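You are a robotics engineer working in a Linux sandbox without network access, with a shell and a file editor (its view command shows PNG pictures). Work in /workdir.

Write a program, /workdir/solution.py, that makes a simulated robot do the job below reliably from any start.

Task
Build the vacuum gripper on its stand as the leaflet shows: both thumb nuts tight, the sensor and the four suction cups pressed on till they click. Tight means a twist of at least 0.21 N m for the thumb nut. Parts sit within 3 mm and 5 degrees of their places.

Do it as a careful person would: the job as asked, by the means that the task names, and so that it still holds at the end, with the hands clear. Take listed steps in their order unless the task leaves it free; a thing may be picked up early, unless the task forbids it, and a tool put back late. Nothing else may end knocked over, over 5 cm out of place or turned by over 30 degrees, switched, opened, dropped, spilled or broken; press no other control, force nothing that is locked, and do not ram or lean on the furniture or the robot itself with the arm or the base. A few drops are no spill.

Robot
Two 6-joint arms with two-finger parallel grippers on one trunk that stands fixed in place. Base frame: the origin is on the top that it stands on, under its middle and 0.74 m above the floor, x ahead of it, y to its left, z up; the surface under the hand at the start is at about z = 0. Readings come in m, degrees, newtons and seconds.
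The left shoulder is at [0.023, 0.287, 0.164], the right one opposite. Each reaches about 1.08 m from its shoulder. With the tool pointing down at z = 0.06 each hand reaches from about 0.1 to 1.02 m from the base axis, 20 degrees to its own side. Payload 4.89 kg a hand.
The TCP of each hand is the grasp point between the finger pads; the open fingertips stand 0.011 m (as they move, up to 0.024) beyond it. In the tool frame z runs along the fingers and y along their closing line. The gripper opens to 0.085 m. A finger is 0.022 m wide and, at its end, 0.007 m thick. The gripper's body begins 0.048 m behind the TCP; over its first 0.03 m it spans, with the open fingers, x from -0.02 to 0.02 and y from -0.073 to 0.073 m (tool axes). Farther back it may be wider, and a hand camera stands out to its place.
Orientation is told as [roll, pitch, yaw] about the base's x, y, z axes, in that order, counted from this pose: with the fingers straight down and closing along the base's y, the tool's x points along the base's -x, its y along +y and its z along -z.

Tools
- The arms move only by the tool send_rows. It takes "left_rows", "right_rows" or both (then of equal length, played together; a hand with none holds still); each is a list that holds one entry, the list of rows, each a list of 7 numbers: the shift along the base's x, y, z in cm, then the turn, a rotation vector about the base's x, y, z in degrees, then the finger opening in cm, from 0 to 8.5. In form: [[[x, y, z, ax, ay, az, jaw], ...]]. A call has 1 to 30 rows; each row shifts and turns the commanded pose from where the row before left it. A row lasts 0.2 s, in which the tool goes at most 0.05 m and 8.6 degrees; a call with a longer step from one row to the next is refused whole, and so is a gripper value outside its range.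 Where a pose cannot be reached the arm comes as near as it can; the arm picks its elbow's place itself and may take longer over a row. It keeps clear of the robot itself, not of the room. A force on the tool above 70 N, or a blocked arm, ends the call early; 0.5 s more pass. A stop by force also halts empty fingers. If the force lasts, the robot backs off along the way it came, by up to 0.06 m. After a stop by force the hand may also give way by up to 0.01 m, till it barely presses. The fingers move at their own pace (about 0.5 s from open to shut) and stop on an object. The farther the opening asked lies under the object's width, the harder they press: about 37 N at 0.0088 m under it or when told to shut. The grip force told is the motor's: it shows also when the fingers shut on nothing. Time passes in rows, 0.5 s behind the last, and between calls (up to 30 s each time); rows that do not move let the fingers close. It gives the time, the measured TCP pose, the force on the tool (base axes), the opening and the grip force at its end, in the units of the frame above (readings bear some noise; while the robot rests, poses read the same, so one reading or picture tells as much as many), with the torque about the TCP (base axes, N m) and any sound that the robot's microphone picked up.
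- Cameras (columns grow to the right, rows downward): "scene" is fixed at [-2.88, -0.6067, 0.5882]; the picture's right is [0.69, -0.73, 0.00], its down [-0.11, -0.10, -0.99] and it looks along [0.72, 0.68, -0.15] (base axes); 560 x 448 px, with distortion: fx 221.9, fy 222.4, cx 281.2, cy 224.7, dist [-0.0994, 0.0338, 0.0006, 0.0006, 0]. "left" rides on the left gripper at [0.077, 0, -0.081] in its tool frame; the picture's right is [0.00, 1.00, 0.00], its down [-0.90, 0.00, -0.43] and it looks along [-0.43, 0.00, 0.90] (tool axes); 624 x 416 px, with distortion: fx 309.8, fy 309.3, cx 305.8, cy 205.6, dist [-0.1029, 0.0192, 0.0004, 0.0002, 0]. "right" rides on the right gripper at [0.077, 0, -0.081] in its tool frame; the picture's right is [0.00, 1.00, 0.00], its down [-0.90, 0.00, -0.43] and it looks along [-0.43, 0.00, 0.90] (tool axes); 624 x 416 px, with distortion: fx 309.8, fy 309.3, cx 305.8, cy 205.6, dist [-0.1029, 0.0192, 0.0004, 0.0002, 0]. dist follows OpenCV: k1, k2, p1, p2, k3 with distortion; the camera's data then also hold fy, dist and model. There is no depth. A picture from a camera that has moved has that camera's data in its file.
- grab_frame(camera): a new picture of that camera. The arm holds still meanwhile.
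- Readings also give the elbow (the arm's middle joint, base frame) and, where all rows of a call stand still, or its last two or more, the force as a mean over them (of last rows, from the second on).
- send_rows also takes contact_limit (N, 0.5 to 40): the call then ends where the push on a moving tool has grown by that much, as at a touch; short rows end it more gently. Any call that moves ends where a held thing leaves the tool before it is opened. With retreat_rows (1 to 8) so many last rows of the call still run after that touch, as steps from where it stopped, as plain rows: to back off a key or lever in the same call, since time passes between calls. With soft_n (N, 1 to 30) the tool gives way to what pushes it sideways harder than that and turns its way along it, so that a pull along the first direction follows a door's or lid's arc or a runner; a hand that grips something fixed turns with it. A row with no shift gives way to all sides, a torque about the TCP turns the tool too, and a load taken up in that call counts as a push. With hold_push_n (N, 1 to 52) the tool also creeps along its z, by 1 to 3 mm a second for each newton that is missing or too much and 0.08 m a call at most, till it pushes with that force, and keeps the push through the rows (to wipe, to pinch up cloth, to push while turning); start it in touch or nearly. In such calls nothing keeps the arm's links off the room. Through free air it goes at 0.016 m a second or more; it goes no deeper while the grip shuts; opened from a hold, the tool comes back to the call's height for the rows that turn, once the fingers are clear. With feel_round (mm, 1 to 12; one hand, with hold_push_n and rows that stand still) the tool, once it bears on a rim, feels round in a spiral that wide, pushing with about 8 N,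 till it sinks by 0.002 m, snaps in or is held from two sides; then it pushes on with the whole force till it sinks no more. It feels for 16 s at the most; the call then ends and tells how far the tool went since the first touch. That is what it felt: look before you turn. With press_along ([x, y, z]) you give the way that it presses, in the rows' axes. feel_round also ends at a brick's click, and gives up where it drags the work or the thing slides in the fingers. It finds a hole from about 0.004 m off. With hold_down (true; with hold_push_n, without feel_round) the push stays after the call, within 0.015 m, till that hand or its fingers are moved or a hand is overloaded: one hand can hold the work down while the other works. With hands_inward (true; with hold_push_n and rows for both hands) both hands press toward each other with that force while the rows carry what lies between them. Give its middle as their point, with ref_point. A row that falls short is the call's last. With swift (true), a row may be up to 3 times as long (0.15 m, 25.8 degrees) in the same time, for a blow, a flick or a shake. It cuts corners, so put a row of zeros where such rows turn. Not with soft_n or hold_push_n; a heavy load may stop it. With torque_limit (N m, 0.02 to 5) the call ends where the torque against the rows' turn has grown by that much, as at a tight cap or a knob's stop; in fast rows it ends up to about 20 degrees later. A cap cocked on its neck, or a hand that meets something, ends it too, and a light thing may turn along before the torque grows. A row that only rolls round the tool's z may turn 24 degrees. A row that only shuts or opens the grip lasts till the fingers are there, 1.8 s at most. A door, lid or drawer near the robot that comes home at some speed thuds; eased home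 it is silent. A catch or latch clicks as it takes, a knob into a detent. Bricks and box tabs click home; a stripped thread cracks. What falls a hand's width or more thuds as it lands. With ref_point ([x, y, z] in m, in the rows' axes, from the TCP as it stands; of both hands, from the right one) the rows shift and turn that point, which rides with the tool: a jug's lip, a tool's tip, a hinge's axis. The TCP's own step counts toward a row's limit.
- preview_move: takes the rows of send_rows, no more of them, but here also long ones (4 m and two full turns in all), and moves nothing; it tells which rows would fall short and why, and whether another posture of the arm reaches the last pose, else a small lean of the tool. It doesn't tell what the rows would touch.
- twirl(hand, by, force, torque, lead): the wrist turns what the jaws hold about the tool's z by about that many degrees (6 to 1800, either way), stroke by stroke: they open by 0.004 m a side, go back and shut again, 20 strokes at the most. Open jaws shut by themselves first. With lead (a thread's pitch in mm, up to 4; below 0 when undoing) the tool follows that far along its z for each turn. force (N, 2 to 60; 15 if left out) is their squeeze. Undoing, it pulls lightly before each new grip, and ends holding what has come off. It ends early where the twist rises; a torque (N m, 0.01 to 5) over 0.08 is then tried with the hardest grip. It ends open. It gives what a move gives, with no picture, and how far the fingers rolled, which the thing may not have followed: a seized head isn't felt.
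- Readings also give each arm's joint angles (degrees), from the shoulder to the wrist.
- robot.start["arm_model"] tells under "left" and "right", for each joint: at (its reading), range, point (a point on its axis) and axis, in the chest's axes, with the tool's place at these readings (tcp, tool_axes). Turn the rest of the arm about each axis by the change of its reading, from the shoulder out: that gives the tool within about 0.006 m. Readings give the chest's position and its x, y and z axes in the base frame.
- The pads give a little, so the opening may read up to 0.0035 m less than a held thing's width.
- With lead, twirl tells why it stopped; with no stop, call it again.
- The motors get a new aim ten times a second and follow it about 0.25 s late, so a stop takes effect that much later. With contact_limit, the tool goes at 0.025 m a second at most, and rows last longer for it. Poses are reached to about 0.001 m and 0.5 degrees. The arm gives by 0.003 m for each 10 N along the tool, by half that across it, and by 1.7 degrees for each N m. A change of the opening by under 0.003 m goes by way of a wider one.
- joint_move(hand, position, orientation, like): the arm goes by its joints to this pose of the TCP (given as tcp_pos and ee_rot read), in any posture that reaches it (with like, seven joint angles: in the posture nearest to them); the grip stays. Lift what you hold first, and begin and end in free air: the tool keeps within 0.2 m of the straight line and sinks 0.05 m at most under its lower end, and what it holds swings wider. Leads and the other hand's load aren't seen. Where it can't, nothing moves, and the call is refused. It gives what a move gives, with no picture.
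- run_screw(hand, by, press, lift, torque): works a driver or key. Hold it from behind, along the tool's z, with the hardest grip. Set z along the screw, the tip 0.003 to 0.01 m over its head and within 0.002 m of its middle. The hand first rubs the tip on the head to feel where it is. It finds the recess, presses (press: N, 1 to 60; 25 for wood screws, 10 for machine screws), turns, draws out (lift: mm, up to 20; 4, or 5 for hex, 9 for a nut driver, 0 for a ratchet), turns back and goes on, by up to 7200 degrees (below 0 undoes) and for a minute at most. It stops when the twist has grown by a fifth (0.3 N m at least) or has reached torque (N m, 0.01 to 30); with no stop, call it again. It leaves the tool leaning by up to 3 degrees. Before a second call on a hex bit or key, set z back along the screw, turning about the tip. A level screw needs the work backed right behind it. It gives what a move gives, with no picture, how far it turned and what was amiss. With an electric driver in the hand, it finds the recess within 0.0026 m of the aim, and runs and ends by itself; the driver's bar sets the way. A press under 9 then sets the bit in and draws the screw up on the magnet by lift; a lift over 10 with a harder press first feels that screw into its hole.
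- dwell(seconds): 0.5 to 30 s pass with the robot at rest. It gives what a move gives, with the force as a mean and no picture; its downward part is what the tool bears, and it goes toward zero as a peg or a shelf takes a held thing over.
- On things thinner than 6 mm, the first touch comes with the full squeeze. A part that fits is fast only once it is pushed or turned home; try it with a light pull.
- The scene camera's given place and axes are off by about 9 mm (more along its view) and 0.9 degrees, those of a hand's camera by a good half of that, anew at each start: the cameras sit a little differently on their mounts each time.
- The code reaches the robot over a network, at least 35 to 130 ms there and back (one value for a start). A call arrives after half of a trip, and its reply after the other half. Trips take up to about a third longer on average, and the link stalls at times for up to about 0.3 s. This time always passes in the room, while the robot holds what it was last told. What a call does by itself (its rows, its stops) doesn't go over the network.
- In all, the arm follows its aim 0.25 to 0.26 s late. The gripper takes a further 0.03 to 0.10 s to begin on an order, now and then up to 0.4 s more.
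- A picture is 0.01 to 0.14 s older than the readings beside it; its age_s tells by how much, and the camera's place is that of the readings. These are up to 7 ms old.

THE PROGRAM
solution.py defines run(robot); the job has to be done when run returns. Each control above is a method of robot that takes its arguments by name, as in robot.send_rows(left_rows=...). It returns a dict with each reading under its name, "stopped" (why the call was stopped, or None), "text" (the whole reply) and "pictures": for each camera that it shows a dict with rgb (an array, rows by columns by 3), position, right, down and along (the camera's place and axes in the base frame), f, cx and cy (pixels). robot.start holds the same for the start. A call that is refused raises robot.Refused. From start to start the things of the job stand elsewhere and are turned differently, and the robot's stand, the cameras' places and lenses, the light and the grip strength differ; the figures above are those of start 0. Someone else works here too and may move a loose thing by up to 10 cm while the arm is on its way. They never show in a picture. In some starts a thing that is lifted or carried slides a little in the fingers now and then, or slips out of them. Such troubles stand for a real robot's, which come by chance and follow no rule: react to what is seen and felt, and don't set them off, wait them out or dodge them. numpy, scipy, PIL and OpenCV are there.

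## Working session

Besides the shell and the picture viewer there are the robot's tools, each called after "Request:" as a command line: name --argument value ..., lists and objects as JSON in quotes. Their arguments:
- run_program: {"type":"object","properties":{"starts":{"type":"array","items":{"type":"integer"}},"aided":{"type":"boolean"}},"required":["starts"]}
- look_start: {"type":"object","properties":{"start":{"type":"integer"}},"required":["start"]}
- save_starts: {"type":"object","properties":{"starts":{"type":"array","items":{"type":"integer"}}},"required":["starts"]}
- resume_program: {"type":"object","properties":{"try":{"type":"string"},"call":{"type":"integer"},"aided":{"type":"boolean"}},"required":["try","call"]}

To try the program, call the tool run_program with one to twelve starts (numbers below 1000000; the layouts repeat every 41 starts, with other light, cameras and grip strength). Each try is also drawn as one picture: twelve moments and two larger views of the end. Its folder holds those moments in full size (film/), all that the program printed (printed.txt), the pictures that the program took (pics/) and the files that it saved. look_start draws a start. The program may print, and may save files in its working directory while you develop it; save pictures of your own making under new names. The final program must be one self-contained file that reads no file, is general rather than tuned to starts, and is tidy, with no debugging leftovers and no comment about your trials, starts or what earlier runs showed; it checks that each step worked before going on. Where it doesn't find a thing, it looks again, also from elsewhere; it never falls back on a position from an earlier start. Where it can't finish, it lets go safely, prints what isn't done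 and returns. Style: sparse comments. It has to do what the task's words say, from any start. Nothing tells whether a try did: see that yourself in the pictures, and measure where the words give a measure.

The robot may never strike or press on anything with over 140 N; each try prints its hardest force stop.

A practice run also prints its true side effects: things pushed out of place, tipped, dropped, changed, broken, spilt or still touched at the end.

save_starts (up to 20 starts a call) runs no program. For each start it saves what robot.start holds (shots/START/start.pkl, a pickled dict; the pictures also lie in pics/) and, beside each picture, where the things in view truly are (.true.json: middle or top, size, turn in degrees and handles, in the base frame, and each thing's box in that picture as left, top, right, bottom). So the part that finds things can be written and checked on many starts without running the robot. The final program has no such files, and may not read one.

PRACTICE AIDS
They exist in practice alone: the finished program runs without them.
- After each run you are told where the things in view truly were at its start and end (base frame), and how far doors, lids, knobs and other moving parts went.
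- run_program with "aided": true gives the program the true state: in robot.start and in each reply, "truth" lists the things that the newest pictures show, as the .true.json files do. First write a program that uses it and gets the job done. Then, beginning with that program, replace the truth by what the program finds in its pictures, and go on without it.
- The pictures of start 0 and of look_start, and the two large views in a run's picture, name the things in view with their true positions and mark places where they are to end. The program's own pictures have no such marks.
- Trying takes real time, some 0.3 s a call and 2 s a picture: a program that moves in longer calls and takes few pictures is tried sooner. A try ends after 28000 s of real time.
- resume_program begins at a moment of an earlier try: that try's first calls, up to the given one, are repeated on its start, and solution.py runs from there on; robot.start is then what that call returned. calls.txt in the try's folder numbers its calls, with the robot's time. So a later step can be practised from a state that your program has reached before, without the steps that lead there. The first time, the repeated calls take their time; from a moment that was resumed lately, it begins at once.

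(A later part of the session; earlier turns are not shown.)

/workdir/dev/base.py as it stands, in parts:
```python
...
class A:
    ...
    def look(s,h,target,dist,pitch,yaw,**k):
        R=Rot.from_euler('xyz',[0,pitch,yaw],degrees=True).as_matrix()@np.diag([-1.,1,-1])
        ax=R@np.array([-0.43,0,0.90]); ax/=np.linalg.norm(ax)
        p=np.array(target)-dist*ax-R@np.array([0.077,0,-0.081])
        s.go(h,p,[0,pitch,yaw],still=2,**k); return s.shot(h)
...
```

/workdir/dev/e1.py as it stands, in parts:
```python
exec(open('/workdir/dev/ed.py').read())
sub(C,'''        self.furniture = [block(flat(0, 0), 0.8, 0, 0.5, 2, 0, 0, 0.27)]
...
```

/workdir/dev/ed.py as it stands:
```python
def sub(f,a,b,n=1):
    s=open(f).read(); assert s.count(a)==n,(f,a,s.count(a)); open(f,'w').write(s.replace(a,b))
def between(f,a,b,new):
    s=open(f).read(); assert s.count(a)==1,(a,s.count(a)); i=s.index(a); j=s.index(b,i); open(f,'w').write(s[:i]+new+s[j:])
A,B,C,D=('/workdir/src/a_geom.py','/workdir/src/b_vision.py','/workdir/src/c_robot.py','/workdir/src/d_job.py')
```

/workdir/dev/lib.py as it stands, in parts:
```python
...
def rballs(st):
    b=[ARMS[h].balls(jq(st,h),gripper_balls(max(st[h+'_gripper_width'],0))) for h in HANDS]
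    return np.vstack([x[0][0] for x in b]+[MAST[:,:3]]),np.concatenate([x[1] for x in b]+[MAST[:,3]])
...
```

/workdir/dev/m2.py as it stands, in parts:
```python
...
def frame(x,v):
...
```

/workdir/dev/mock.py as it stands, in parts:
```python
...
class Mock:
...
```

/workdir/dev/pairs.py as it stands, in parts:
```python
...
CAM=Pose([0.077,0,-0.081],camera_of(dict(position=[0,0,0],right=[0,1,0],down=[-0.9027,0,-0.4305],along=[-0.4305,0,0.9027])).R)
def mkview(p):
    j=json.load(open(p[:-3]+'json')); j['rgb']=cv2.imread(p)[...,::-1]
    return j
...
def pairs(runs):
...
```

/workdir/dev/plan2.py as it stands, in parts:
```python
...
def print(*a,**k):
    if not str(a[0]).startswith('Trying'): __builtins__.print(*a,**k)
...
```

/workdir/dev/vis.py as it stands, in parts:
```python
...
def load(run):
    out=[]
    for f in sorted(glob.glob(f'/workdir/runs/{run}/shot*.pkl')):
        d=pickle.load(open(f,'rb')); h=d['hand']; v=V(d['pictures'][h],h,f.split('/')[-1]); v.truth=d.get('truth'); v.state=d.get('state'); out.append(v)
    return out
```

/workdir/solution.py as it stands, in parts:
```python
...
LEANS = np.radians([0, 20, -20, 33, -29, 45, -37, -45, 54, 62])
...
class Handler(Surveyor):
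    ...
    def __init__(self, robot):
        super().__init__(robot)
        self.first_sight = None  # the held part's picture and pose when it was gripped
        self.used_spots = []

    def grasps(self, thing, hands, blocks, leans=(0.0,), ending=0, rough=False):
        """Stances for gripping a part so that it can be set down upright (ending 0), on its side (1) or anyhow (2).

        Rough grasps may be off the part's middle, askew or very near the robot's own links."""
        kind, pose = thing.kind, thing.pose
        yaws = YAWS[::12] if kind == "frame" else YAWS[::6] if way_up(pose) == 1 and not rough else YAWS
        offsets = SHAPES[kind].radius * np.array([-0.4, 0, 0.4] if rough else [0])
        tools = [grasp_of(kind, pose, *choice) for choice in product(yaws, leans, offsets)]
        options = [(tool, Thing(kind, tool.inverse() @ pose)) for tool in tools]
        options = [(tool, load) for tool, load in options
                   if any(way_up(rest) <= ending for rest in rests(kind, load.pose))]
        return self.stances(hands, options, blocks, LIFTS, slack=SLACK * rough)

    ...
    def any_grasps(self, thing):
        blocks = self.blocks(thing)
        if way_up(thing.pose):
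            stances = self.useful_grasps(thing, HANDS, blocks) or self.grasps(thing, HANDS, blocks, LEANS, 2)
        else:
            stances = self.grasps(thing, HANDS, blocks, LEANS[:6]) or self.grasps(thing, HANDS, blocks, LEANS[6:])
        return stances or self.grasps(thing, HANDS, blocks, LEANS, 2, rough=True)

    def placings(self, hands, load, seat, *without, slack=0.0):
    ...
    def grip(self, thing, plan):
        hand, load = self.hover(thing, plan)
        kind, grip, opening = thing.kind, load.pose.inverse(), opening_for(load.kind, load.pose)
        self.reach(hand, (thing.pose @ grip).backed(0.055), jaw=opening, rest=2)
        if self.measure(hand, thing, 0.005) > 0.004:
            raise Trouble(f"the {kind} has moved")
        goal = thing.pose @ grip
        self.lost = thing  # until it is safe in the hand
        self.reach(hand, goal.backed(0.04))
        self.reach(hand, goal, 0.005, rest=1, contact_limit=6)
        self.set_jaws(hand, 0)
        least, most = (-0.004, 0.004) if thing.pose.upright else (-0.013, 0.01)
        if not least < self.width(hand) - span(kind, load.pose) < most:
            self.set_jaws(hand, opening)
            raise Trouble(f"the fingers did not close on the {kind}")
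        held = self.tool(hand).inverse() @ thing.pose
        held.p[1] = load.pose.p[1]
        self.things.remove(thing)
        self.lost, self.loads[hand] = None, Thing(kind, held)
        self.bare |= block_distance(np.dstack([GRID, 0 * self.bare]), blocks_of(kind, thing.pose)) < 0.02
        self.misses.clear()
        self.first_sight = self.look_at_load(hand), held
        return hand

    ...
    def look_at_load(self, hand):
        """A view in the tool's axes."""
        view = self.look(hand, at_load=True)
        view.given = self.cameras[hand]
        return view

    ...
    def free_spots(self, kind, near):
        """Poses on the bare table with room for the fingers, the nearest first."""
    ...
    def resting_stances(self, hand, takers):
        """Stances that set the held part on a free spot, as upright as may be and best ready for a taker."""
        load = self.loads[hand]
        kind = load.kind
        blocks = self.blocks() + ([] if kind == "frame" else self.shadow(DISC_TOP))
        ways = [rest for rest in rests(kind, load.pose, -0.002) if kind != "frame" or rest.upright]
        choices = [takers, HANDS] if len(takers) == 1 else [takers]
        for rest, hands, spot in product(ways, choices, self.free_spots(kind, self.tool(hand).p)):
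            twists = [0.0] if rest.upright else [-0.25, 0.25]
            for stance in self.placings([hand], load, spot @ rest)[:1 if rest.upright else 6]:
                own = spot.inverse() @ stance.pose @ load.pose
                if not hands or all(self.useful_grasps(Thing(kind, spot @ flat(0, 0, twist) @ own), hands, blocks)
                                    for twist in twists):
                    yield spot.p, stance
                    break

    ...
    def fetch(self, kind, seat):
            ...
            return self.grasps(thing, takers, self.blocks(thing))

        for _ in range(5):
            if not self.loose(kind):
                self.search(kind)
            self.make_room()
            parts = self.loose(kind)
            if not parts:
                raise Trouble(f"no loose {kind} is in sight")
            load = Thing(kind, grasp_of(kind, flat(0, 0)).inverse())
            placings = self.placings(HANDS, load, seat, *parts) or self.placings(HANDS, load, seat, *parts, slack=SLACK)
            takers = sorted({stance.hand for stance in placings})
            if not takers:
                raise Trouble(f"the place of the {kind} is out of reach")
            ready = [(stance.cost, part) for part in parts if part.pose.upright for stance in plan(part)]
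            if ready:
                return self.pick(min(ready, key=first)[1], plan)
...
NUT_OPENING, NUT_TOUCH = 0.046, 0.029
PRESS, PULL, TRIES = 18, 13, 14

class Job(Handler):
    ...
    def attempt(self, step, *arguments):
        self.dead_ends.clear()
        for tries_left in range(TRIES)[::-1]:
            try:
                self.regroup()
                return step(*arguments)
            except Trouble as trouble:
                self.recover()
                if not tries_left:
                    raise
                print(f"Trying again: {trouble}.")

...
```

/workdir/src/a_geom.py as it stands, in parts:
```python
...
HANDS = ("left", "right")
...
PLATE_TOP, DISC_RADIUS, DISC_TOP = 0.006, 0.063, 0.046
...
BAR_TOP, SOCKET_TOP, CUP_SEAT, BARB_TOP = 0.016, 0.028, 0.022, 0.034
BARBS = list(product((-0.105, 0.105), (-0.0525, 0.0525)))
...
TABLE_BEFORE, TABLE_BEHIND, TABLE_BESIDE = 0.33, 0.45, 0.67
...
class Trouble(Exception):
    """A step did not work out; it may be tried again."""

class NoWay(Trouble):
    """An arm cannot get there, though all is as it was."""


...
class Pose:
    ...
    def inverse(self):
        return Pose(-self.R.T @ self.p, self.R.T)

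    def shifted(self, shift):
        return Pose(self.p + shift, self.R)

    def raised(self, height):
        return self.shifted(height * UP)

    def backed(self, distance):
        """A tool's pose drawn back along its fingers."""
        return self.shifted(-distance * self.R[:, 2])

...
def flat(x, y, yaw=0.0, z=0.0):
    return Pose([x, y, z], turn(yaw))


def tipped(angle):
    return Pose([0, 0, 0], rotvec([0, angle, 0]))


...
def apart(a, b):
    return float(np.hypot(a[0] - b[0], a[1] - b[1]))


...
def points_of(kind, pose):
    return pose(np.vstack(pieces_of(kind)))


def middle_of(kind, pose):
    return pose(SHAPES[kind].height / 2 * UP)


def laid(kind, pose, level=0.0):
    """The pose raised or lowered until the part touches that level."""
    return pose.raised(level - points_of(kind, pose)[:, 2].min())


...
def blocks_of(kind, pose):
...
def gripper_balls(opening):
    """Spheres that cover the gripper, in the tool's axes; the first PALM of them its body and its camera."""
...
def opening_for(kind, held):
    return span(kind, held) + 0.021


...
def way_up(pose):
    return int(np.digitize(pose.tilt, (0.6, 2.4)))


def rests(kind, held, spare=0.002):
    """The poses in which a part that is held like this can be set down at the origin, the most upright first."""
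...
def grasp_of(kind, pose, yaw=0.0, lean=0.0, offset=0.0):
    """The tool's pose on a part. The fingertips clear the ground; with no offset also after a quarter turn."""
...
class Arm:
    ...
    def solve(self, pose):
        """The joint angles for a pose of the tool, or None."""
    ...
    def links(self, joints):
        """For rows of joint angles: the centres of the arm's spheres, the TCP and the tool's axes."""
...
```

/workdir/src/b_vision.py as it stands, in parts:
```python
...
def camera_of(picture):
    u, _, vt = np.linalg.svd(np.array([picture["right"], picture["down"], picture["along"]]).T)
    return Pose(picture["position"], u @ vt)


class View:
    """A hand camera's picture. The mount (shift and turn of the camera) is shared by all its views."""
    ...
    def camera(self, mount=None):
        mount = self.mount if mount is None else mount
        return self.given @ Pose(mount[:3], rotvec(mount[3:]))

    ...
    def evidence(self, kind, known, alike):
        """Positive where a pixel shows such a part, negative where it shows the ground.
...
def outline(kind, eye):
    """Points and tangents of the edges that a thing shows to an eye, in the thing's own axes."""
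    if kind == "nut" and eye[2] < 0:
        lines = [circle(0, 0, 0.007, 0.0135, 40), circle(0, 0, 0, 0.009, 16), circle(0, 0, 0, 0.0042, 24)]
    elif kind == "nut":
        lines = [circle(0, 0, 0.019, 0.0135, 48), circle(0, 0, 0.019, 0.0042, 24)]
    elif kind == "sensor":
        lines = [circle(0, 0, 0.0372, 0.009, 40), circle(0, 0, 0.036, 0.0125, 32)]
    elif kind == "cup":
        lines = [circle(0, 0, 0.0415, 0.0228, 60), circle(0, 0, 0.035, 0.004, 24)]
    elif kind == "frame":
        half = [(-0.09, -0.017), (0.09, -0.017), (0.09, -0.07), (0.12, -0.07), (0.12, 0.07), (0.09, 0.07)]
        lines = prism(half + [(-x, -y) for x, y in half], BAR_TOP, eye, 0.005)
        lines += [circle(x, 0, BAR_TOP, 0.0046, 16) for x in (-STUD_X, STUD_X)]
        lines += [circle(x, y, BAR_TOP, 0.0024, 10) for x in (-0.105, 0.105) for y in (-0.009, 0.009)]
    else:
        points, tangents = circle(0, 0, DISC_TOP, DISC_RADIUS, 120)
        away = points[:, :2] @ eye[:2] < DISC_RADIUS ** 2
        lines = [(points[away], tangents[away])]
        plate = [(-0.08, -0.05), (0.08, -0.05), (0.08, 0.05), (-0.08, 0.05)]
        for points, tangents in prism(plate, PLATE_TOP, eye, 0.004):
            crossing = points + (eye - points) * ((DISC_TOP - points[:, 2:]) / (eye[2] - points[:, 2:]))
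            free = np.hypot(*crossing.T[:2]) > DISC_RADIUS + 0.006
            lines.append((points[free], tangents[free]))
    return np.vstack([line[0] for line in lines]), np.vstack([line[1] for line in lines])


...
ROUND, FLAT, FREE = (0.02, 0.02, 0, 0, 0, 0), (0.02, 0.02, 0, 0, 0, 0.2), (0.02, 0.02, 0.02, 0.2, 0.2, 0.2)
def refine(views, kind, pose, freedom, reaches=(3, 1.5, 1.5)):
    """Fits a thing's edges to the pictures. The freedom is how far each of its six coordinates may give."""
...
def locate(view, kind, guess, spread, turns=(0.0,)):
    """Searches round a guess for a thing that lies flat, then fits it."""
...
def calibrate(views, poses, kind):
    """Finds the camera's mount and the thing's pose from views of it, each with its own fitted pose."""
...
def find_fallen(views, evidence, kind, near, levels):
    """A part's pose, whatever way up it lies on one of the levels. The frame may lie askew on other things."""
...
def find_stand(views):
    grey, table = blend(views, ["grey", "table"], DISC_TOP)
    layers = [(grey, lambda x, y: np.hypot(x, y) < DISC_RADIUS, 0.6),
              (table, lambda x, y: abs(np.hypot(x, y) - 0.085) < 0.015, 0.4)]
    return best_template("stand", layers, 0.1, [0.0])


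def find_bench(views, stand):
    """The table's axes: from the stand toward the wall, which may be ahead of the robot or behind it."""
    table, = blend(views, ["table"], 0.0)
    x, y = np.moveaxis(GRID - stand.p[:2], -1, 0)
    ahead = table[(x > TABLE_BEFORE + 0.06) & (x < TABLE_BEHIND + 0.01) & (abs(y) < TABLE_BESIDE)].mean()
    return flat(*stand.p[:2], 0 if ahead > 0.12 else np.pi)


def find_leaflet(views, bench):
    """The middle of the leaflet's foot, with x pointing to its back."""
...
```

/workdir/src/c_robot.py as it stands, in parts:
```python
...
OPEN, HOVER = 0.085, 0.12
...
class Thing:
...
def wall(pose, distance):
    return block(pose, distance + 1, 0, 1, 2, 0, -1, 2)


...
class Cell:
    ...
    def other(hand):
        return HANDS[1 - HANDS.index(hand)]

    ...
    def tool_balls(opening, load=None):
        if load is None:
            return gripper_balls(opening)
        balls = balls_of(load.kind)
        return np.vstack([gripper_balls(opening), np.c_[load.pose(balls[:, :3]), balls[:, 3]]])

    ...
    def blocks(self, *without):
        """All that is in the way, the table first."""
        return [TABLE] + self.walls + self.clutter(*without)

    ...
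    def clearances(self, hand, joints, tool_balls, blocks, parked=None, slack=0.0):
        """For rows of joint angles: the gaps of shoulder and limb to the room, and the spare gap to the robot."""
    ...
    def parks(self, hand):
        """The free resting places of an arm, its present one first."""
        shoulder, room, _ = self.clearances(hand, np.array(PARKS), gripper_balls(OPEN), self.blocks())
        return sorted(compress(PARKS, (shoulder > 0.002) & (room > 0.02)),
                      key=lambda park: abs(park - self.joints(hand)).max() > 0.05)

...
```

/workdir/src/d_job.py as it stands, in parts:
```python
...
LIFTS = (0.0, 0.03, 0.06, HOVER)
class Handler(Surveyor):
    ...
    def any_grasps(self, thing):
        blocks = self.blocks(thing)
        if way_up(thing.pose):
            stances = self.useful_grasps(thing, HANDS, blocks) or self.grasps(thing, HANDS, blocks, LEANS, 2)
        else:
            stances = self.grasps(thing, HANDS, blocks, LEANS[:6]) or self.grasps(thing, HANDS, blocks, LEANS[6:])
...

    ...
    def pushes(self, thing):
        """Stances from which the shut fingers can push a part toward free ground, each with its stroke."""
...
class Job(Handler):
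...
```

View /workdir/pics/m.png

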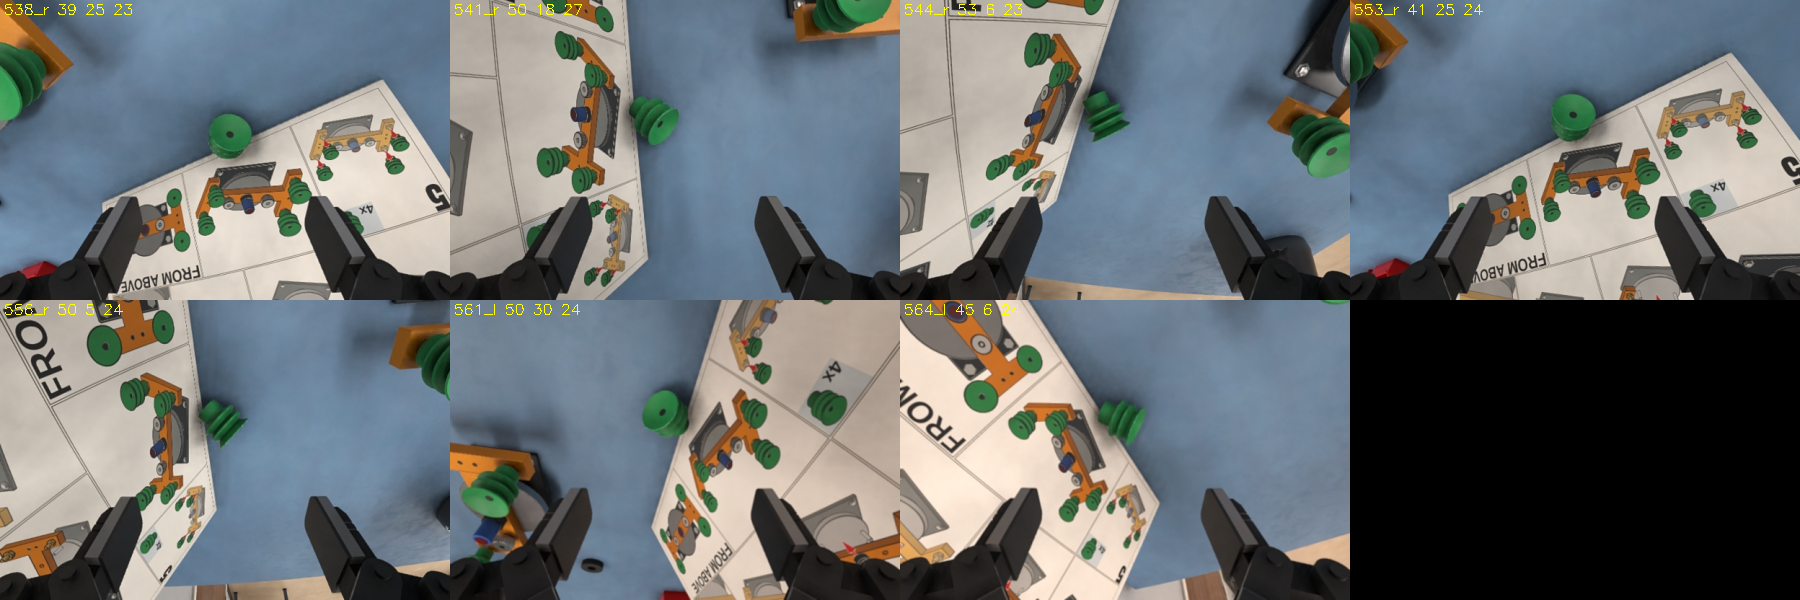

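```bash
cd /workdir && nproc && cat > dev/q3.py <<'E'
exec(open('/workdir/dev/mock.py').read())
import sys
def LOG(*a): pass
def setup(n=121%41,stand=(0.295,0.0),leaf=(0.631,0.136,-4),off=0.0):
    r=Mock(n); j=Job(r); r.cell=j
    sp=flat(*stand,np.pi/2); j.bench=flat(*stand,0); j.walls=[wall(j.bench,TABLE_BEHIND)]
    j.leaf=flat(leaf[0],leaf[1],np.radians(leaf[2]))@flat(-0.097-off,0)
    j.furniture=blocks_of('leaflet',j.leaf)
    j.stand=Thing('stand',sp,loose=False); j.frame=Thing('frame',sp.raised(DISC_TOP),loose=False)
    j.things=[j.stand,j.frame]+[Thing('cup',j.frame.pose@flat(x,y,z=CUP_SEAT),loose=False) for x,y in BARBS[:3]]
    return j
if __name__=='__main__':
    j=setup()
    views=[]
    for n in ('538_right','541_right','544_right','561_left','564_left'):
        p=json.load(open(f'/workdir/runs/064_start121/pics/{n}.json')); p['rgb']=cv2.imread(f'/workdir/runs/064_start121/pics/{n}.png')[...,::-1]
        views.append(View(p,np.zeros(6),(camera_of(p)(np.array([[0,0.3,0.2]])),np.array([0.01]))))
    ev=[j.evidence(v,'cup') for v in views]
    pose=find_fallen(views[:3],ev[:3],'cup',np.array([0.518,0.175,0.02]),[0.0])
    print(middle_of('cup',pose),np.degrees(pose.tilt),np.degrees(np.arctan2(*pose.R[1::-1,2])),j.leaf.inverse()(np.array([0.518,0.175,0.021])))
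    sv=[]
    for f in sorted(glob.glob('/workdir/runs/064_start121/pics/0[0-2]*.json'))[3:9]:
        p=json.load(open(f)); p['rgb']=cv2.imread(f[:-4]+'png')[...,::-1]; T=camera_of(p)@j.cameras['left'].inverse(); b=gripper_balls(OPEN)
        sv.append(View(p,np.zeros(6),(T(b[:,:3]),b[:,3])))
    L=find_leaflet(sv,j.bench); print('leaflet',L.score,L.pose.p,np.degrees(L.pose.yaw),j.leaf.p,L.pose.inverse()(np.array([0.518,0.175,0.021])))
    pose=pose.shifted((np.array([0.518,0.175,0])-middle_of('cup',pose))*[1,1,0])
    for off in (0,0.004,0.008,0.012):
        j=setup(off=off); t=Thing('cup',pose); j.things.append(t)
        t0=time.time(); print(off,len(j.any_grasps(t)),len(list(islice(j.pushes(t),3))),time.time()-t0)
E
ls shots | tr '\n' ' '; python3 dev/q3.py
```

```text
2
0 1 10 11 12 13 14 15 16 17 18 19 2 20 21 22 23 24 25 26 27 28 29 3 30 31 4 5 6 7 8 9 Traceback (most recent call last):
  File "/workdir/dev/q3.py", line 13, in <module>
    j=setup()
  File "/workdir/dev/q3.py", line 5, in setup
    r=Mock(n); j=Job(r); r.cell=j
  File "<string>", line 7, in __init__
FileNotFoundError: [Errno 2] No such file or directory: '/workdir/shots/39/start.pkl'
```

```bash
cd /workdir && sed -i 's/n=121%41/n=0/' dev/q3.py && python3 dev/q3.py
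```

```text
[0.516 0.175 0.02 ] 63.999999999999986 134.40422912263878 [-0.018  0.031  0.021]
leaflet 0.8579756021499634 [0.528 0.146 0.   ] -2.5 [0.534 0.143 0.   ] [-0.011  0.029  0.021]
0 0 0 4.672212839126587
0.004 0 0 3.993889093399048
0.008 0 0 3.7393627166748047
0.012 0 0 3.6054086685180664
```

```bash
cd /workdir && cat > dev/q4.py <<'E'
__name__='x'
exec(open('/workdir/dev/q3.py').read())
j=setup()
pose=flat(0,0,np.radians(134))@tipped(np.radians(64)); pose=laid('cup',pose.shifted(np.array([0.518,0.175,0])-middle_of('cup',pose)))
t=Thing('cup',pose); j.things.append(t); blocks=j.blocks(t)
print([len(j.parks(h)) for h in HANDS])
for hand in HANDS:
  for yaw in (-135,45):
    for lean in (0,20,-20,33,-29):
      for off in (0,0.009,-0.009):
        tool=grasp_of('cup',pose,np.radians(yaw),np.radians(lean),off); load=Thing('cup',tool.inverse()@pose)
        q=[j.arms[hand].solve(tool.backed(h)) for h in LIFTS]
        if any(x is None for x in q): print(hand,yaw,lean,'noik'); continue
        op=opening_for('cup',load.pose); park=j.parks(j.other(hand))[0]
        g=j.clearances(hand,np.array(q),gripper_balls(op),blocks[1:],park)
        g2=j.clearances(hand,np.array(q)[2:],j.tool_balls(op,load),blocks,park)
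        print(hand,yaw,lean,off,tool.p,[way_up(r) for r in rests('cup',load.pose)],g[1],g.min(1),g2.min(1))
E
python3 dev/q4.py
```

```text
[4, 4]
left -135 0 0 [0.512 0.179 0.028] [] [-0.005  0.008  0.021  0.048] [ 0.187 -0.005  0.1  ] [0.078 0.004 0.16 ]
left -135 0 0.009 [0.527 0.179 0.028] [] [-0.018 -0.008  0.011  0.034] [ 0.186 -0.018  0.1  ] [0.078 0.004 0.16 ]
left -135 0 -0.009 [0.509 0.179 0.028] [] [-0.003  0.01   0.022  0.051] [ 0.187 -0.003  0.099] [0.078 0.004 0.159]
left -135 20 0 [0.513 0.179 0.03 ] [1] [-0.037 -0.031 -0.022 -0.023] [ 0.182 -0.037  0.081] [ 0.078 -0.023  0.138]
left -135 20 0.009 [0.528 0.179 0.03 ] [1] [-0.037 -0.042 -0.038 -0.023] [ 0.181 -0.042  0.081] [ 0.078 -0.038  0.138]
left -135 20 -0.009 [0.51  0.179 0.03 ] [] [-0.037 -0.028 -0.02  -0.021] [ 0.182 -0.037  0.081] [ 0.078 -0.021  0.138]
left -135 -20 0 [0.51  0.179 0.03 ] [] [0.007 0.017 0.035 0.08 ] [0.192 0.007 0.069] [0.078 0.016 0.125]
left -135 -20 0.009 [0.526 0.179 0.03 ] [] [-0.009  0.002  0.024  0.068] [ 0.191 -0.009  0.069] [0.078 0.016 0.125]
left -135 -20 -0.009 [0.508 0.179 0.03 ] [] [0.009 0.02  0.037 0.083] [0.192 0.009 0.069] [0.078 0.016 0.125]
left -135 33 0 [0.514 0.179 0.03 ] [1] [-0.056 -0.054 -0.051 -0.054] [ 0.18  -0.056  0.063] [ 0.078 -0.054  0.113]
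left -135 33 0.009 [0.529 0.179 0.03 ] [1] [-0.056 -0.064 -0.067 -0.062] [ 0.179 -0.067  0.063] [ 0.078 -0.067  0.113]
left -135 33 -0.009 [0.511 0.179 0.03 ] [1] [-0.054 -0.051 -0.049 -0.054] [ 0.18  -0.054  0.063] [ 0.078 -0.054  0.113]
left -135 -29 0 [0.51  0.179 0.03 ] [] [0.006 0.021 0.037 0.069] [0.195 0.006 0.051] [0.078 0.022 0.103]
left -135 -29 0.009 [0.525 0.179 0.03 ] [] [-0.009  0.006  0.028  0.068] [ 0.194 -0.009  0.051] [0.078 0.022 0.103]
left -135 -29 -0.009 [0.507 0.179 0.03 ] [] [0.009 0.024 0.037 0.069] [0.195 0.009 0.051] [0.078 0.022 0.103]
left 45 0 0 [0.512 0.179 0.028] [] [-0.025 -0.02  -0.006  0.021] [ 0.187 -0.025  0.1  ] [ 0.078 -0.006  0.16 ]
left 45 0 0.009 [0.509 0.179 0.028] [] [-0.022 -0.021 -0.003  0.023] [ 0.187 -0.022  0.099] [ 0.078 -0.003  0.159]
left 45 0 -0.009 [0.527 0.179 0.028] [] [-0.04  -0.021 -0.021  0.009] [ 0.186 -0.04   0.1  ] [ 0.078 -0.021  0.16 ]
left 45 20 0 [0.51  0.179 0.03 ] [] [0.007 0.017 0.035 0.08 ] [0.192 0.007 0.081] [0.078 0.016 0.138]
left 45 20 0.009 [0.508 0.179 0.03 ] [] [0.009 0.02  0.037 0.083] [0.192 0.009 0.081] [0.078 0.016 0.138]
left 45 20 -0.009 [0.526 0.179 0.03 ] [] [-0.009  0.002  0.024  0.068] [ 0.191 -0.009  0.081] [0.078 0.016 0.138]
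left 45 -20 noik
left 45 -20 noik
left 45 -20 noik
left 45 33 0 [0.51  0.179 0.03 ] [] [0.006 0.023 0.043 0.061] [0.196 0.006 0.063] [0.078 0.025 0.097]
left 45 33 0.009 [0.507 0.179 0.03 ] [] [0.009 0.025 0.045 0.06 ] [0.196 0.009 0.063] [0.078 0.025 0.096]
left 45 33 -0.009 [0.525 0.179 0.03 ] [] [-0.009  0.007  0.03   0.072] [ 0.195 -0.009  0.063] [0.078 0.025 0.107]
left 45 -29 noik
left 45 -29 noik
left 45 -29 noik
right -135 0 0 [0.512 0.179 0.028] [] [-0.005  0.008  0.021  0.048] [ 0.245 -0.005  0.1  ] [0.078 0.004 0.149]
right -135 0 0.009 [0.527 0.179 0.028] [] [-0.018 -0.008  0.011  0.034] [ 0.243 -0.018  0.1  ] [0.078 0.004 0.155]
right -135 0 -0.009 [0.509 0.179 0.028] [] [-0.003  0.01   0.022  0.051] [ 0.245 -0.003  0.099] [0.078 0.004 0.149]
right -135 20 0 [0.513 0.179 0.03 ] [1] [-0.037 -0.031 -0.022 -0.023] [ 0.23  -0.037  0.081] [ 0.078 -0.023  0.138]
right -135 20 0.009 [0.528 0.179 0.03 ] [1] [-0.037 -0.042 -0.038 -0.023] [ 0.229 -0.042  0.081] [ 0.078 -0.038  0.138]
right -135 20 -0.009 [0.51  0.179 0.03 ] [] [-0.037 -0.028 -0.02  -0.021] [ 0.231 -0.037  0.081] [ 0.078 -0.021  0.138]
right -135 -20 0 [0.51  0.179 0.03 ] [] [0.007 0.017 0.035 0.08 ] [0.251 0.007 0.069] [0.078 0.016 0.11 ]
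right -135 -20 0.009 [0.526 0.179 0.03 ] [] [-0.009  0.002  0.024  0.068] [ 0.25  -0.009  0.069] [0.078 0.016 0.121]
right -135 -20 -0.009 [0.508 0.179 0.03 ] [] [0.009 0.02  0.037 0.083] [0.251 0.009 0.069] [0.078 0.016 0.108]
right -135 33 noik
right -135 33 noik
right -135 33 noik
right -135 -29 0 [0.51  0.179 0.03 ] [] [0.006 0.021 0.037 0.069] [0.254 0.006 0.051] [0.078 0.022 0.073]
right -135 -29 0.009 [0.525 0.179 0.03 ] [] [-0.009  0.006  0.028  0.068] [ 0.253 -0.009  0.051] [0.078 0.022 0.086]
right -135 -29 -0.009 [0.507 0.179 0.03 ] [] [0.009 0.024 0.037 0.069] [0.254 0.009 0.051] [0.078 0.022 0.071]
right 45 0 0 [0.512 0.179 0.028] [] [-0.025 -0.02  -0.006  0.021] [ 0.245 -0.025  0.1  ] [ 0.078 -0.006  0.149]
right 45 0 0.009 [0.509 0.179 0.028] [] [-0.022 -0.021 -0.003  0.023] [ 0.245 -0.022  0.099] [ 0.078 -0.003  0.149]
right 45 0 -0.009 [0.527 0.179 0.028] [] [-0.04  -0.021 -0.021  0.009] [ 0.243 -0.04   0.1  ] [ 0.078 -0.021  0.155]
right 45 20 0 [0.51  0.179 0.03 ] [] [0.007 0.017 0.035 0.08 ] [0.251 0.007 0.081] [0.078 0.016 0.118]
right 45 20 0.009 [0.508 0.179 0.03 ] [] [0.009 0.02  0.037 0.083] [0.251 0.009 0.081] [0.078 0.016 0.117]
right 45 20 -0.009 [0.526 0.179 0.03 ] [] [-0.009  0.002  0.024  0.068] [ 0.25  -0.009  0.081] [0.078 0.016 0.121]
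right 45 -20 0 [0.513 0.179 0.03 ] [1] [-0.055 -0.054 -0.056 -0.039] [ 0.23  -0.056  0.069] [ 0.078 -0.056  0.125]
right 45 -20 0.009 [0.51  0.179 0.03 ] [] [-0.052 -0.054 -0.054 -0.037] [ 0.231 -0.054  0.069] [ 0.078 -0.054  0.125]
right 45 -20 -0.009 [0.528 0.179 0.03 ] [1] [-0.07  -0.061 -0.059 -0.055] [ 0.229 -0.07   0.069] [ 0.078 -0.059  0.125]
right 45 33 0 [0.51  0.179 0.03 ] [] [0.006 0.023 0.043 0.061] [0.255 0.006 0.054] [0.078 0.025 0.054]
right 45 33 0.009 [0.507 0.179 0.03 ] [] [0.009 0.025 0.045 0.06 ] [0.255 0.009 0.052] [0.078 0.025 0.052]
right 45 33 -0.009 [0.525 0.179 0.03 ] [] [-0.009  0.007  0.03   0.072] [ 0.254 -0.009  0.063] [0.078 0.025 0.067]
right 45 -29 0 [0.514 0.179 0.03 ] [1] [-0.067 -0.074 -0.074 -0.066] [ 0.225 -0.074  0.051] [ 0.078 -0.074  0.103]
right 45 -29 0.009 [0.511 0.179 0.03 ] [1] [-0.067 -0.074 -0.071 -0.063] [ 0.225 -0.074  0.051] [ 0.078 -0.071  0.103]
right 45 -29 noik
```

```bash
cd /workdir && sed -n 46,58p src/a_geom.py && python3 - <<'E'
exec(open('dev/ed.py').read())
sub(D,'''        """Stances for gripping a part so that it can be set down upright (ending 0), on its side (1) or anyhow (2).

        Rough grasps may be off the part's middle, askew or very near the robot's own links."""''',
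'''        """Stances for gripping a part so that it can be set down upright (ending 0), on its side (1) or level (2).

        Rough grasps may be off the part's middle, askew or very near the robot's own links."""''')
sub(D,'''        options = [(tool, load) for tool, load in options
                   if any(way_up(rest) <= ending for rest in rests(kind, load.pose))]''',
'''        options = [(tool, load) for tool, load in options
                   if ending is None or any(way_up(rest) <= ending for rest in rests(kind, load.pose))]''')
sub(D,'''        return stances or self.grasps(thing, HANDS, blocks, LEANS, 2, rough=True)
''','''        for ending in (2, None):
            stances = stances or self.grasps(thing, HANDS, blocks, LEANS, ending, rough=True)
        return stances
''')
sub(D,'''        self.first_sight = None  # the held part's picture and pose when it was gripped
''','''        self.first_sight = None  # the held part's picture and pose when it was gripped
        self.former_rest = None  # how the held part lay, moved to the origin
''')
sub(D,'''        self.first_sight = self.look_at_load(hand), held
''','''        self.former_rest = laid(kind, thing.pose.shifted(-middle_of(kind, thing.pose)))
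        self.first_sight = self.look_at_load(hand), held
''')
sub(D,'''        choices = [takers, HANDS] if len(takers) == 1 else [takers]
        for rest, hands, spot in product(ways, choices, self.free_spots(kind, self.tool(hand).p)):''',
'''        choices = [takers, HANDS] if len(takers) == 1 else [takers]
        for rest, hands, spot in product(ways or [self.former_rest], choices, self.free_spots(kind, self.tool(hand).p)):''')
sub(D,'''raise Trouble(f"no loose {kind} is in sight")''','''raise Missing(f"no loose {kind} is in sight")''')
sub(D,'''        self.dead_ends.clear()
        for tries_left in range(TRIES)[::-1]:''','''        self.dead_ends.clear()
        searches_left = SEARCHES
        for tries_left in range(TRIES)[::-1]:''')
sub(D,'''                if not tries_left:
''','''                searches_left -= isinstance(trouble, Missing)
                if not (tries_left and searches_left):
''')
sub(D,'''PRESS, PULL, TRIES = 18, 13, 14''','''PRESS, PULL = 18, 13
TRIES, SEARCHES = 14, 2''')
sub(A,'''class NoWay(Trouble):''','''class Missing(Trouble):
    """A search of the whole table did not find a part."""


class NoWay(Trouble):''')
E
python3 dev/final.py; cp bak/sol_final3.py solution.py
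cat > dev/q5.py <<'E'
import sys
seed=int(sys.argv[1]); T=float(sys.argv[2])
__name__='x'
exec(open('/workdir/dev/q3.py').read())
rng=np.random.default_rng(seed); t0=time.time()
LAY=[((0.295,0.0),(0.631,0.136,-4)),((0.245,0.0),(0.513,-0.044,6)),((0.145,0.0),(0.415,0.116,0)),((0.295,0.1),(0.558,0.079,3)),((0.245,0.15),(0.59,0.178,0)),((0.295,0.05),(0.666,0.007,1))]
while time.time()-t0<T:
    li=rng.integers(len(LAY)); off=rng.uniform(0,0.008); j=setup(stand=LAY[li][0],leaf=LAY[li][1],off=off)
    kind=rng.choice(['cup','cup','sensor','nut']); tilt=rng.choice({'cup':[64,84,180],'sensor':[90],'nut':[0,90,180]}[kind]); yaw=rng.uniform(0,360)
    if kind!='cup': j.things=j.things[:2]
    pose=flat(0,0,np.radians(yaw))@tipped(np.radians(tilt)); pose=laid(kind,pose.shifted(-middle_of(kind,pose)))
    P=points_of(kind,pose); x=-(P[:,0]-P[:,2]*0.566).max()
    y=rng.uniform(-0.2,0.2); pose=j.leaf@flat(x+off-0.002,y)@pose
    t=Thing(kind,pose); j.things.append(t); b=j.blocks(t)
    st=j.any_grasps(t); how='none'
    if st: how='grasp' if list(rests(kind,st[0].load.pose)) else 'ASLAY'
    push=''
    if how!='grasp': push=len(list(islice(j.pushes(t),1)))
    print(li,kind,tilt,round(yaw),round(1e3*off),round(y,2),how,push,flush=True)
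E
(python3 dev/q5.py 1 120 > /tmp/a.txt & python3 dev/q5.py 2 120 > /tmp/b.txt; wait); cat /tmp/a.txt /tmp/b.txt | sort -k2,3 | column -c 200
```

```text
class Trouble(Exception):
    """A step did not work out; it may be tried again."""


class NoWay(Trouble):
    """An arm cannot get there, though all is as it was."""


# ---------------------------------------------------------------- geometry

def turn(yaw):
    c, s = np.cos(yaw), np.sin(yaw)
unused ['run']
long [] lines 1833bash: column: command not found
```

```bash
cd /workdir && cat /tmp/a.txt /tmp/b.txt | sort -k2,3 | paste - - -
```

```text
0 cup 180 139 7 0.19 grasp 	0 cup 180 238 7 -0.1 grasp 	1 cup 180 346 4 0.09 grasp 
3 cup 180 15 6 -0.08 none 1	3 cup 180 183 2 0.0 grasp 	4 cup 180 242 5 0.17 grasp 
4 cup 180 245 2 0.14 grasp 	5 cup 180 122 4 0.01 grasp 	5 cup 180 41 1 -0.19 grasp 
1 cup 64 147 3 0.02 grasp 	3 cup 64 162 7 -0.0 none 0	0 cup 84 253 1 -0.02 grasp 
5 cup 84 307 0 0.04 grasp 	5 cup 84 33 2 0.04 grasp 	1 nut 0 174 8 0.16 none 0
2 nut 0 48 2 -0.04 none 0	4 nut 0 20 6 -0.09 none 0	5 nut 0 232 2 0.09 none 0
4 nut 180 194 0 -0.07 grasp 	4 nut 180 23 2 0.13 none 1	2 nut 90 221 4 0.13 none 0
2 nut 90 230 2 0.12 none 0	5 nut 90 246 1 0.11 none 0	5 nut 90 39 4 -0.16 none 0
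0 sensor 90 182 5 0.19 grasp 	1 sensor 90 54 4 -0.03 none 0	1 sensor 90 58 2 0.19 grasp 
2 sensor 90 14 7 0.01 none 0	2 sensor 90 224 1 0.11 grasp 	2 sensor 90 270 2 -0.09 none 0
2 sensor 90 52 8 0.18 none 0	3 sensor 90 186 3 0.04 grasp 	3 sensor 90 279 7 -0.07 none 0
3 sensor 90 337 4 0.1 none 1	4 sensor 90 147 6 -0.12 ASLAY 0	4 sensor 90 228 3 0.19 ASLAY 0
4 sensor 90 316 7 -0.01 ASLAY 0	4 sensor 90 69 2 -0.17 none 0	5 sensor 90 67 3 -0.06 none 0
```

```bash
cd /workdir && python3 - <<'E'
exec(open('dev/ed.py').read())
sub(B,'''    elif kind == "frame":
        half =''','''    elif kind == "leaflet":
        lines = [(np.linspace([0, -0.2, 0], [0, 0.2, 0], 60), np.tile([0, 1, 0], (60, 1)))]
    elif kind == "frame":
        half =''')
E
cat > dev/q6.py <<'E'
exec(open('/workdir/dev/lib.py').read())
import sys,os
def truth(n):
    for f in glob.glob(f'/workdir/shots/{n%41}/**/*.true.json',recursive=True):
        d=json.load(open(f))
        for t in (d if isinstance(d,list) else d.get('things',[])):
            if 'leaflet' in json.dumps(t): return t
runs=sorted({os.path.dirname(p) for p in glob.glob('/workdir/runs/0[4-6]*/v007.pkl')})
seen=set(); t0=time.time()
for run in runs[int(sys.argv[1])::2]:
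    n=int(run.split('start')[1]); t=truth(n)
    if not t or n%41 in seen or time.time()-t0>70: continue
    seen.add(n%41)
    ds=[(f,pickle.load(open(f,'rb'))) for f in sorted(glob.glob(run+'/v[01]??.pkl'))]
    mounts={d['hand']:d['mount'] for f,d in ds}
    if not all(m.any() for m in mounts.values()): continue
    pngs=sorted((p for p in glob.glob(run+'/pics/*.png') if '/000_' not in p),key=lambda p:int(p.split('/')[-1].split('_')[0]))
    views=[]
    for (f,d),png in zip(ds,pngs):
        if d['pic']['position'][2]<0.45: break
        views.append(View(dict(d['pic'],rgb=cv2.imread(png)[...,::-1]),mounts[d['hand']],rballs(d['state'])))
    bench=find_bench(views,find_stand(views).pose); L=find_leaflet(views,bench)
    mid=t.get('middle'); yaw=np.radians([v for k,v in t.items() if 'turn' in k][0]+90)
    T=flat(mid[0],mid[1],yaw)@flat(-0.097,0)
    P,s=refine(views,'leaflet',L.pose,FLAT,(5,3,1.5))
    e=lambda p:(1e3*(T.inverse()@p)(np.array([[0,-0.2,0],[0,0.2,0]]))[:,0]).round(1)
    print(n,len(views),round(L.score,2),e(L.pose),round(1e3*(T.inverse()@L.pose).p[1]),'->',e(P),round(1e3*(T.inverse()@P).p[1]),round(s,2),t.get('size'),flush=True)
E
(python3 dev/q6.py 0 > /tmp/a.txt 2>&1 & python3 dev/q6.py 1 > /tmp/b.txt 2>&1; wait); cat /tmp/a.txt /tmp/b.txt
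```

```text
(no output)
```

```bash
cd /workdir && ls runs/0[4-6]*/v00?.pkl | head -5; ls runs/061_start106/*.pkl | head -3; ls runs/0[3-6]*/log.txt | wc -l; find shots/3 -name "*.true.json" | head; grep -h -o '{[^{]*leaflet[^}]*}' $(find shots/3 -name "*.true.json") | head -3; head -c 600 $(find shots/3 -name "*scene.true.json")
```

```text
runs/040_start112/v006.pkl
runs/040_start112/v009.pkl
runs/040_start30/v006.pkl
runs/040_start30/v009.pkl
runs/040_start67/v006.pkl
runs/061_start106/cp000.pkl
runs/061_start106/cp062.pkl
runs/061_start106/cp083.pkl
57
shots/3/pics/000_scene.true.json
shots/3/pics/000_right.true.json
shots/3/pics/000_left.true.json
{"name": "leaflet", "centre": [0.553, 0.113, 0.133], "size": [0.42, 0.193, 0.265], "yaw": -90.0, "tilt": 0, "foot_top_z": [0.0, 0.265], "box": [401, 212, 438, 242]}
{"name": "leaflet", "centre": [0.553, 0.113, 0.133], "size": [0.42, 0.193, 0.265], "yaw": -90.0, "tilt": 0, "foot_top_z": [0.0, 0.265], "box": [539, 137, 633, 270]}
{"name": "leaflet", "centre": [0.553, 0.113, 0.133], "size": [0.42, 0.193, 0.265], "yaw": -90.0, "tilt": 0, "foot_top_z": [0.0, 0.265], "box": [14, -8, 633, 255]}
{"time_s": 0.0, "things": [{"name": "gripper frame", "centre": [0.279, 0.289, 0.017], "size": [0.24, 0.14, 0.034], "yaw": 8.0, "tilt": 0, "foot_top_z": [0.0, 0.034], "box": [389, 231, 406, 241]}, {"name": "carton sensor", "centre": [0.353, -0.144, 0.019], "size": [0.025, 0.025, 0.038], "yaw": 149.0, "tilt": 0, "foot_top_z": [0.0, 0.038]}, {"name": "suction cup", "centre": [0.347, -0.41, 0.021], "size": [0.046, 0.046, 0.042], "yaw": 138.0, "tilt": 0, "foot_top_z": [0.0, 0.042]}, {"name": "leaflet", "centre": [0.553, 0.113, 0.133], "size": [0.42, 0.193, 0.265], "yaw": -90.0, "tilt": 0, "foot_top
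```

```bash
cd /workdir && sed -i "s#0\[4-6\]\*/v007.pkl#0[3-6]*/v006.pkl#; s/t.get('middle')/t['centre']/; s/if 'turn' in k/if 'yaw' in k/; s/>70/>50/" dev/q6.py; (python3 dev/q6.py 0 > /tmp/a.txt 2>&1 & python3 dev/q6.py 1 > /tmp/b.txt 2>&1; wait); cat /tmp/a.txt /tmp/b.txt
```

```text
Traceback (most recent call last):
  File "/workdir/dev/q6.py", line 22, in <module>
    bench=find_bench(views,find_stand(views).pose); L=find_leaflet(views,bench)
                           ~~~~~~~~~~^^^^^^^
  File "<string>", line 812, in find_stand
  File "<string>", line 787, in blend
TypeError: cannot unpack non-iterable int object
Traceback (most recent call last):
  File "/workdir/dev/q6.py", line 22, in <module>
    bench=find_bench(views,find_stand(views).pose); L=find_leaflet(views,bench)
                           ~~~~~~~~~~^^^^^^^
  File "<string>", line 812, in find_stand
  File "<string>", line 787, in blend
TypeError: cannot unpack non-iterable int object
```

```bash
cd /workdir && sed -i "s#/v\[01\]??.pkl#/v[01]??.pkl#; s/if d\['pic'\]\['position'\]\[2\]<0.45: break/if d['state'][d['hand']+'_tcp_pos'][2]<0.39: break/" dev/q6.py; python3 - <<'E'
import pickle
d=pickle.load(open('/workdir/runs/040_start30/v006.pkl','rb')); print(d['pic'],d['state'][d['hand']+'_tcp_pos'])
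E
ls runs/040_start30/pics | head -12; for d in runs/0[3-6]*; do [ -f $d/v006.pkl ] && echo -n "$d:$(ls $d/pics 2>/dev/null | wc -l) "; done
```

```text
{'position': array([0.3813, 0.4186, 0.5228]), 'right': array([ 0.004 ,  1.    , -0.0049]), 'down': array([ 0.9989, -0.0038,  0.0469]), 'along': array([ 0.0469, -0.005 , -0.9989]), 'f': 309.8, 'cx': 305.8, 'cy': 205.6, 'fy': 309.3, 'dist': array([-0.1029,  0.0192,  0.0004,  0.0002,  0.    ]), 'model': 'radial', 'age_s': 0.044} [0.4206, 0.4183, 0.4185]
runs/030_start10:0 runs/030_start11:0 runs/030_start12:0 runs/030_start9:0 runs/031_start10:0 runs/031_start11:0 runs/031_start12:0 runs/031_start9:0 runs/032_start11:0 runs/032_start14:0 runs/032_start16:0 runs/032_start9:0 runs/033_start14:0 runs/033_start15:0 runs/033_start18:0 runs/033_start19:0 runs/037_start20:0 runs/037_start21:0 runs/037_start22:0 runs/037_start23:0 runs/037_start24:0 runs/037_start25:0 runs/037_start26:0 runs/037_start27:0 runs/037_start28:0 runs/037_start29:0 runs/037_start30:0 runs/037_start31:0 runs/038_start24:0 runs/038_start26:0 runs/038_start30:0 runs/038_start71:0 runs/040_start112:0 runs/040_start30:0 runs/040_start67:0 runs/040_start71:0 runs/046_start54:0 runs/046_start56:0 runs/046_start57:0 runs/046_start60:0 runs/047_start54:0 runs/047_start56:0 runs/047_start57:0 runs/047_start60:0 runs/048_start57:90 runs/050_start54:170 runs/050_start56:178 runs/050_start57:182 runs/050_start60:170 runs/050_start68:170 runs/050_start72:170 runs/053_start100:128 runs/053_start59:162 runs/061_start106:124 runs/061_start114:124 ls: cannot access 'runs/040_start30/pics': No such file or directory
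```

```bash
cd /workdir && cat > dev/q7.py <<'E'
import sys,os
ARGV=sys.argv; MAIN=__name__=='__main__'
__name__='x'
exec(open('/workdir/dev/pairs.py').read())
def truth(n):
    for f in glob.glob(f'/workdir/shots/{n%41}/**/*.true.json',recursive=True):
        for t in json.load(open(f))['things']:
            if t['name']=='leaflet': return t
def survey(run):
    mounts={h:np.zeros(6) for h in HANDS}; look=[]; cal={h:[] for h in HANDS}
    for png in sorted((p for p in glob.glob(run+'/pics/*.png') if '/000_' not in p),key=lambda p:int(p.split('/')[-1].split('_')[0])):
        p=mkview(png); h=png.split('_')[-1][:-4]; T=camera_of(p)@CAM.inverse(); b=gripper_balls(OPEN)
        v=View(p,mounts[h],(T(b[:,:3]),b[:,3]))
        if T.p[2]>0.39 and not cal['right']: look.append(v)
        elif len(cal[h])<6 and (h=='left' or not cal['left']): cal[h].append(v)
        else: break
    st=find_stand(look); bench=find_bench(look,st.pose)
    sp=locate(min(look,key=lambda v:apart(v.camera().p,st.pose.p)),'stand',st.pose,0.018,np.radians(np.arange(0,180,5)))[0]
    for h in HANDS[::-1]:
        fits=[(v,*locate(v,'stand',sp,0.022,np.radians([-4,0,4]))) for v in cal[h]]; fits=[f for f in fits if f[2]>0.3]
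        sp,s=calibrate([f[0] for f in fits],[f[1] for f in fits],'stand')
    return look,bench,sp,mounts
if MAIN:
  t0=time.time()
  for run in sorted(glob.glob('/workdir/runs/06[04]*')+glob.glob('/workdir/runs/05[12]*'))[::-1][int(ARGV[1])::2]:
    n=int(run.split('start')[1]); t=truth(n)
    if not t or time.time()-t0>90: continue
    views,bench,sp,mounts=survey(run); L=find_leaflet(views,bench)
    mid=t['centre']; T=flat(mid[0],mid[1],np.radians(t['yaw']+90))@flat(-0.0965,0)
    P,s=refine(views,'leaflet',L.pose,FLAT,(5,3,1.5))
    e=lambda p:(1e3*(T.inverse()@p)(np.array([[0,-0.2,0],[0,0.2,0]]))[:,0]).round(1)
    print(n,len(views),round(L.score,2),e(L.pose),round(1e3*(T.inverse()@L.pose).p[1]),'->',e(P),round(1e3*(T.inverse()@P).p[1]),round(s,2),t.get('size'),flush=True)
E
export OMP_NUM_THREADS=1; (python3 dev/q7.py 0 > /tmp/a.txt 2>&1 & python3 dev/q7.py 1 > /tmp/b.txt 2>&1; wait); cat /tmp/a.txt /tmp/b.txt
```

```text
Traceback (most recent call last):
  File "/workdir/dev/q7.py", line 28, in <module>
    views,bench,sp,mounts=survey(run); L=find_leaflet(views,bench)
                          ~~~~~~^^^^^
  File "/workdir/dev/q7.py", line 12, in survey
    p=mkview(png); h=png.split('_')[-1][:-4]; T=camera_of(p)@CAM.inverse(); b=gripper_balls(OPEN)
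                                                                                            ^^^^
NameError: name 'OPEN' is not defined
Traceback (most recent call last):
  File "/workdir/dev/q7.py", line 28, in <module>
    views,bench,sp,mounts=survey(run); L=find_leaflet(views,bench)
                          ~~~~~~^^^^^
  File "/workdir/dev/q7.py", line 12, in survey
    p=mkview(png); h=png.split('_')[-1][:-4]; T=camera_of(p)@CAM.inverse(); b=gripper_balls(OPEN)
                                                                                            ^^^^
NameError: name 'OPEN' is not defined
```

```bash
cd /workdir && sed -i 's/gripper_balls(OPEN)/gripper_balls(0.085)/; s/t0>90/t0>60/' dev/q7.py; export OMP_NUM_THREADS=1; (python3 dev/q7.py 0 > /tmp/a.txt 2>&1 & python3 dev/q7.py 1 > /tmp/b.txt 2>&1; wait); cat /tmp/a.txt /tmp/b.txt
```

```text
127 6 0.86 [ 0.2 -6.8] -3 -> [ 1.  -0.2] -7 0.82 [0.42, 0.193, 0.265]
125 6 0.84 [-5.8  1.2] 14 -> [ 0.3 -0.3] 14 0.77 [0.42, 0.193, 0.265]
123 6 0.87 [-1.5 -1.5] 1 -> [0.5 1.6] 1 0.58 [0.42, 0.193, 0.265]
141 6 0.84 [-3.4  0.1] 0 -> [0.1 0.6] 1 0.75 [0.42, 0.193, 0.265]
113 6 0.85 [-3.   0.5] 0 -> [1.5 2.8] 3 0.45 [0.42, 0.193, 0.265]
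110 6 0.83 [ 0.9 -2.6] 5 -> [-0.2  3.3] 6 0.75 [0.42, 0.193, 0.265]
107 6 0.85 [-6.4  0.6] 2 -> [ 1.3 -0.2] 5 0.67 [0.42, 0.193, 0.265]
105 6 0.92 [-5.  2.] 1 -> [3.8 0.4] -3 0.82 [0.42, 0.193, 0.265]
99 6 0.83 [-3.7 -3.7] -2 -> [-0.5  1. ] 6 0.67 [0.42, 0.193, 0.265]
97 6 0.88 [-1.5 -1.5] 3 -> [2.5 2. ] -1 0.33 [0.42, 0.193, 0.265]
126 6 0.88 [-0.5 -0.5] 1 -> [ 2.5 -0.2] 2 0.71 [0.42, 0.193, 0.265]
124 6 0.87 [ 0.1 -3.4] 5 -> [0.  2.2] 5 0.84 [0.42, 0.193, 0.265]
135 6 0.79 [-6.5 -6.5] 2 -> [-1.3 -0.2] 3 0.81 [0.42, 0.193, 0.265]
111 6 0.92 [-5.  2.] 0 -> [ 2.3 -0.5] -2 0.78 [0.42, 0.193, 0.265]
109 6 0.9 [-7. -0.] 1 -> [-0.5  1. ] -2 0.82 [0.42, 0.193, 0.265]
106 6 0.89 [ 4.  -2.9] 4 -> [2.  2.6] 3 0.81 [0.42, 0.193, 0.265]
104 6 0.82 [-5.5  1.5] 2 -> [-0.9  1.4] 1 0.8 [0.42, 0.193, 0.265]
98 6 0.87 [-1.5 -1.5] 3 -> [ 3.1 -0.4] 4 0.82 [0.42, 0.193, 0.265]
96 6 0.86 [-0.9 -4.4] 1 -> [-0.4  2.4] 3 0.76 [0.42, 0.193, 0.265]
```

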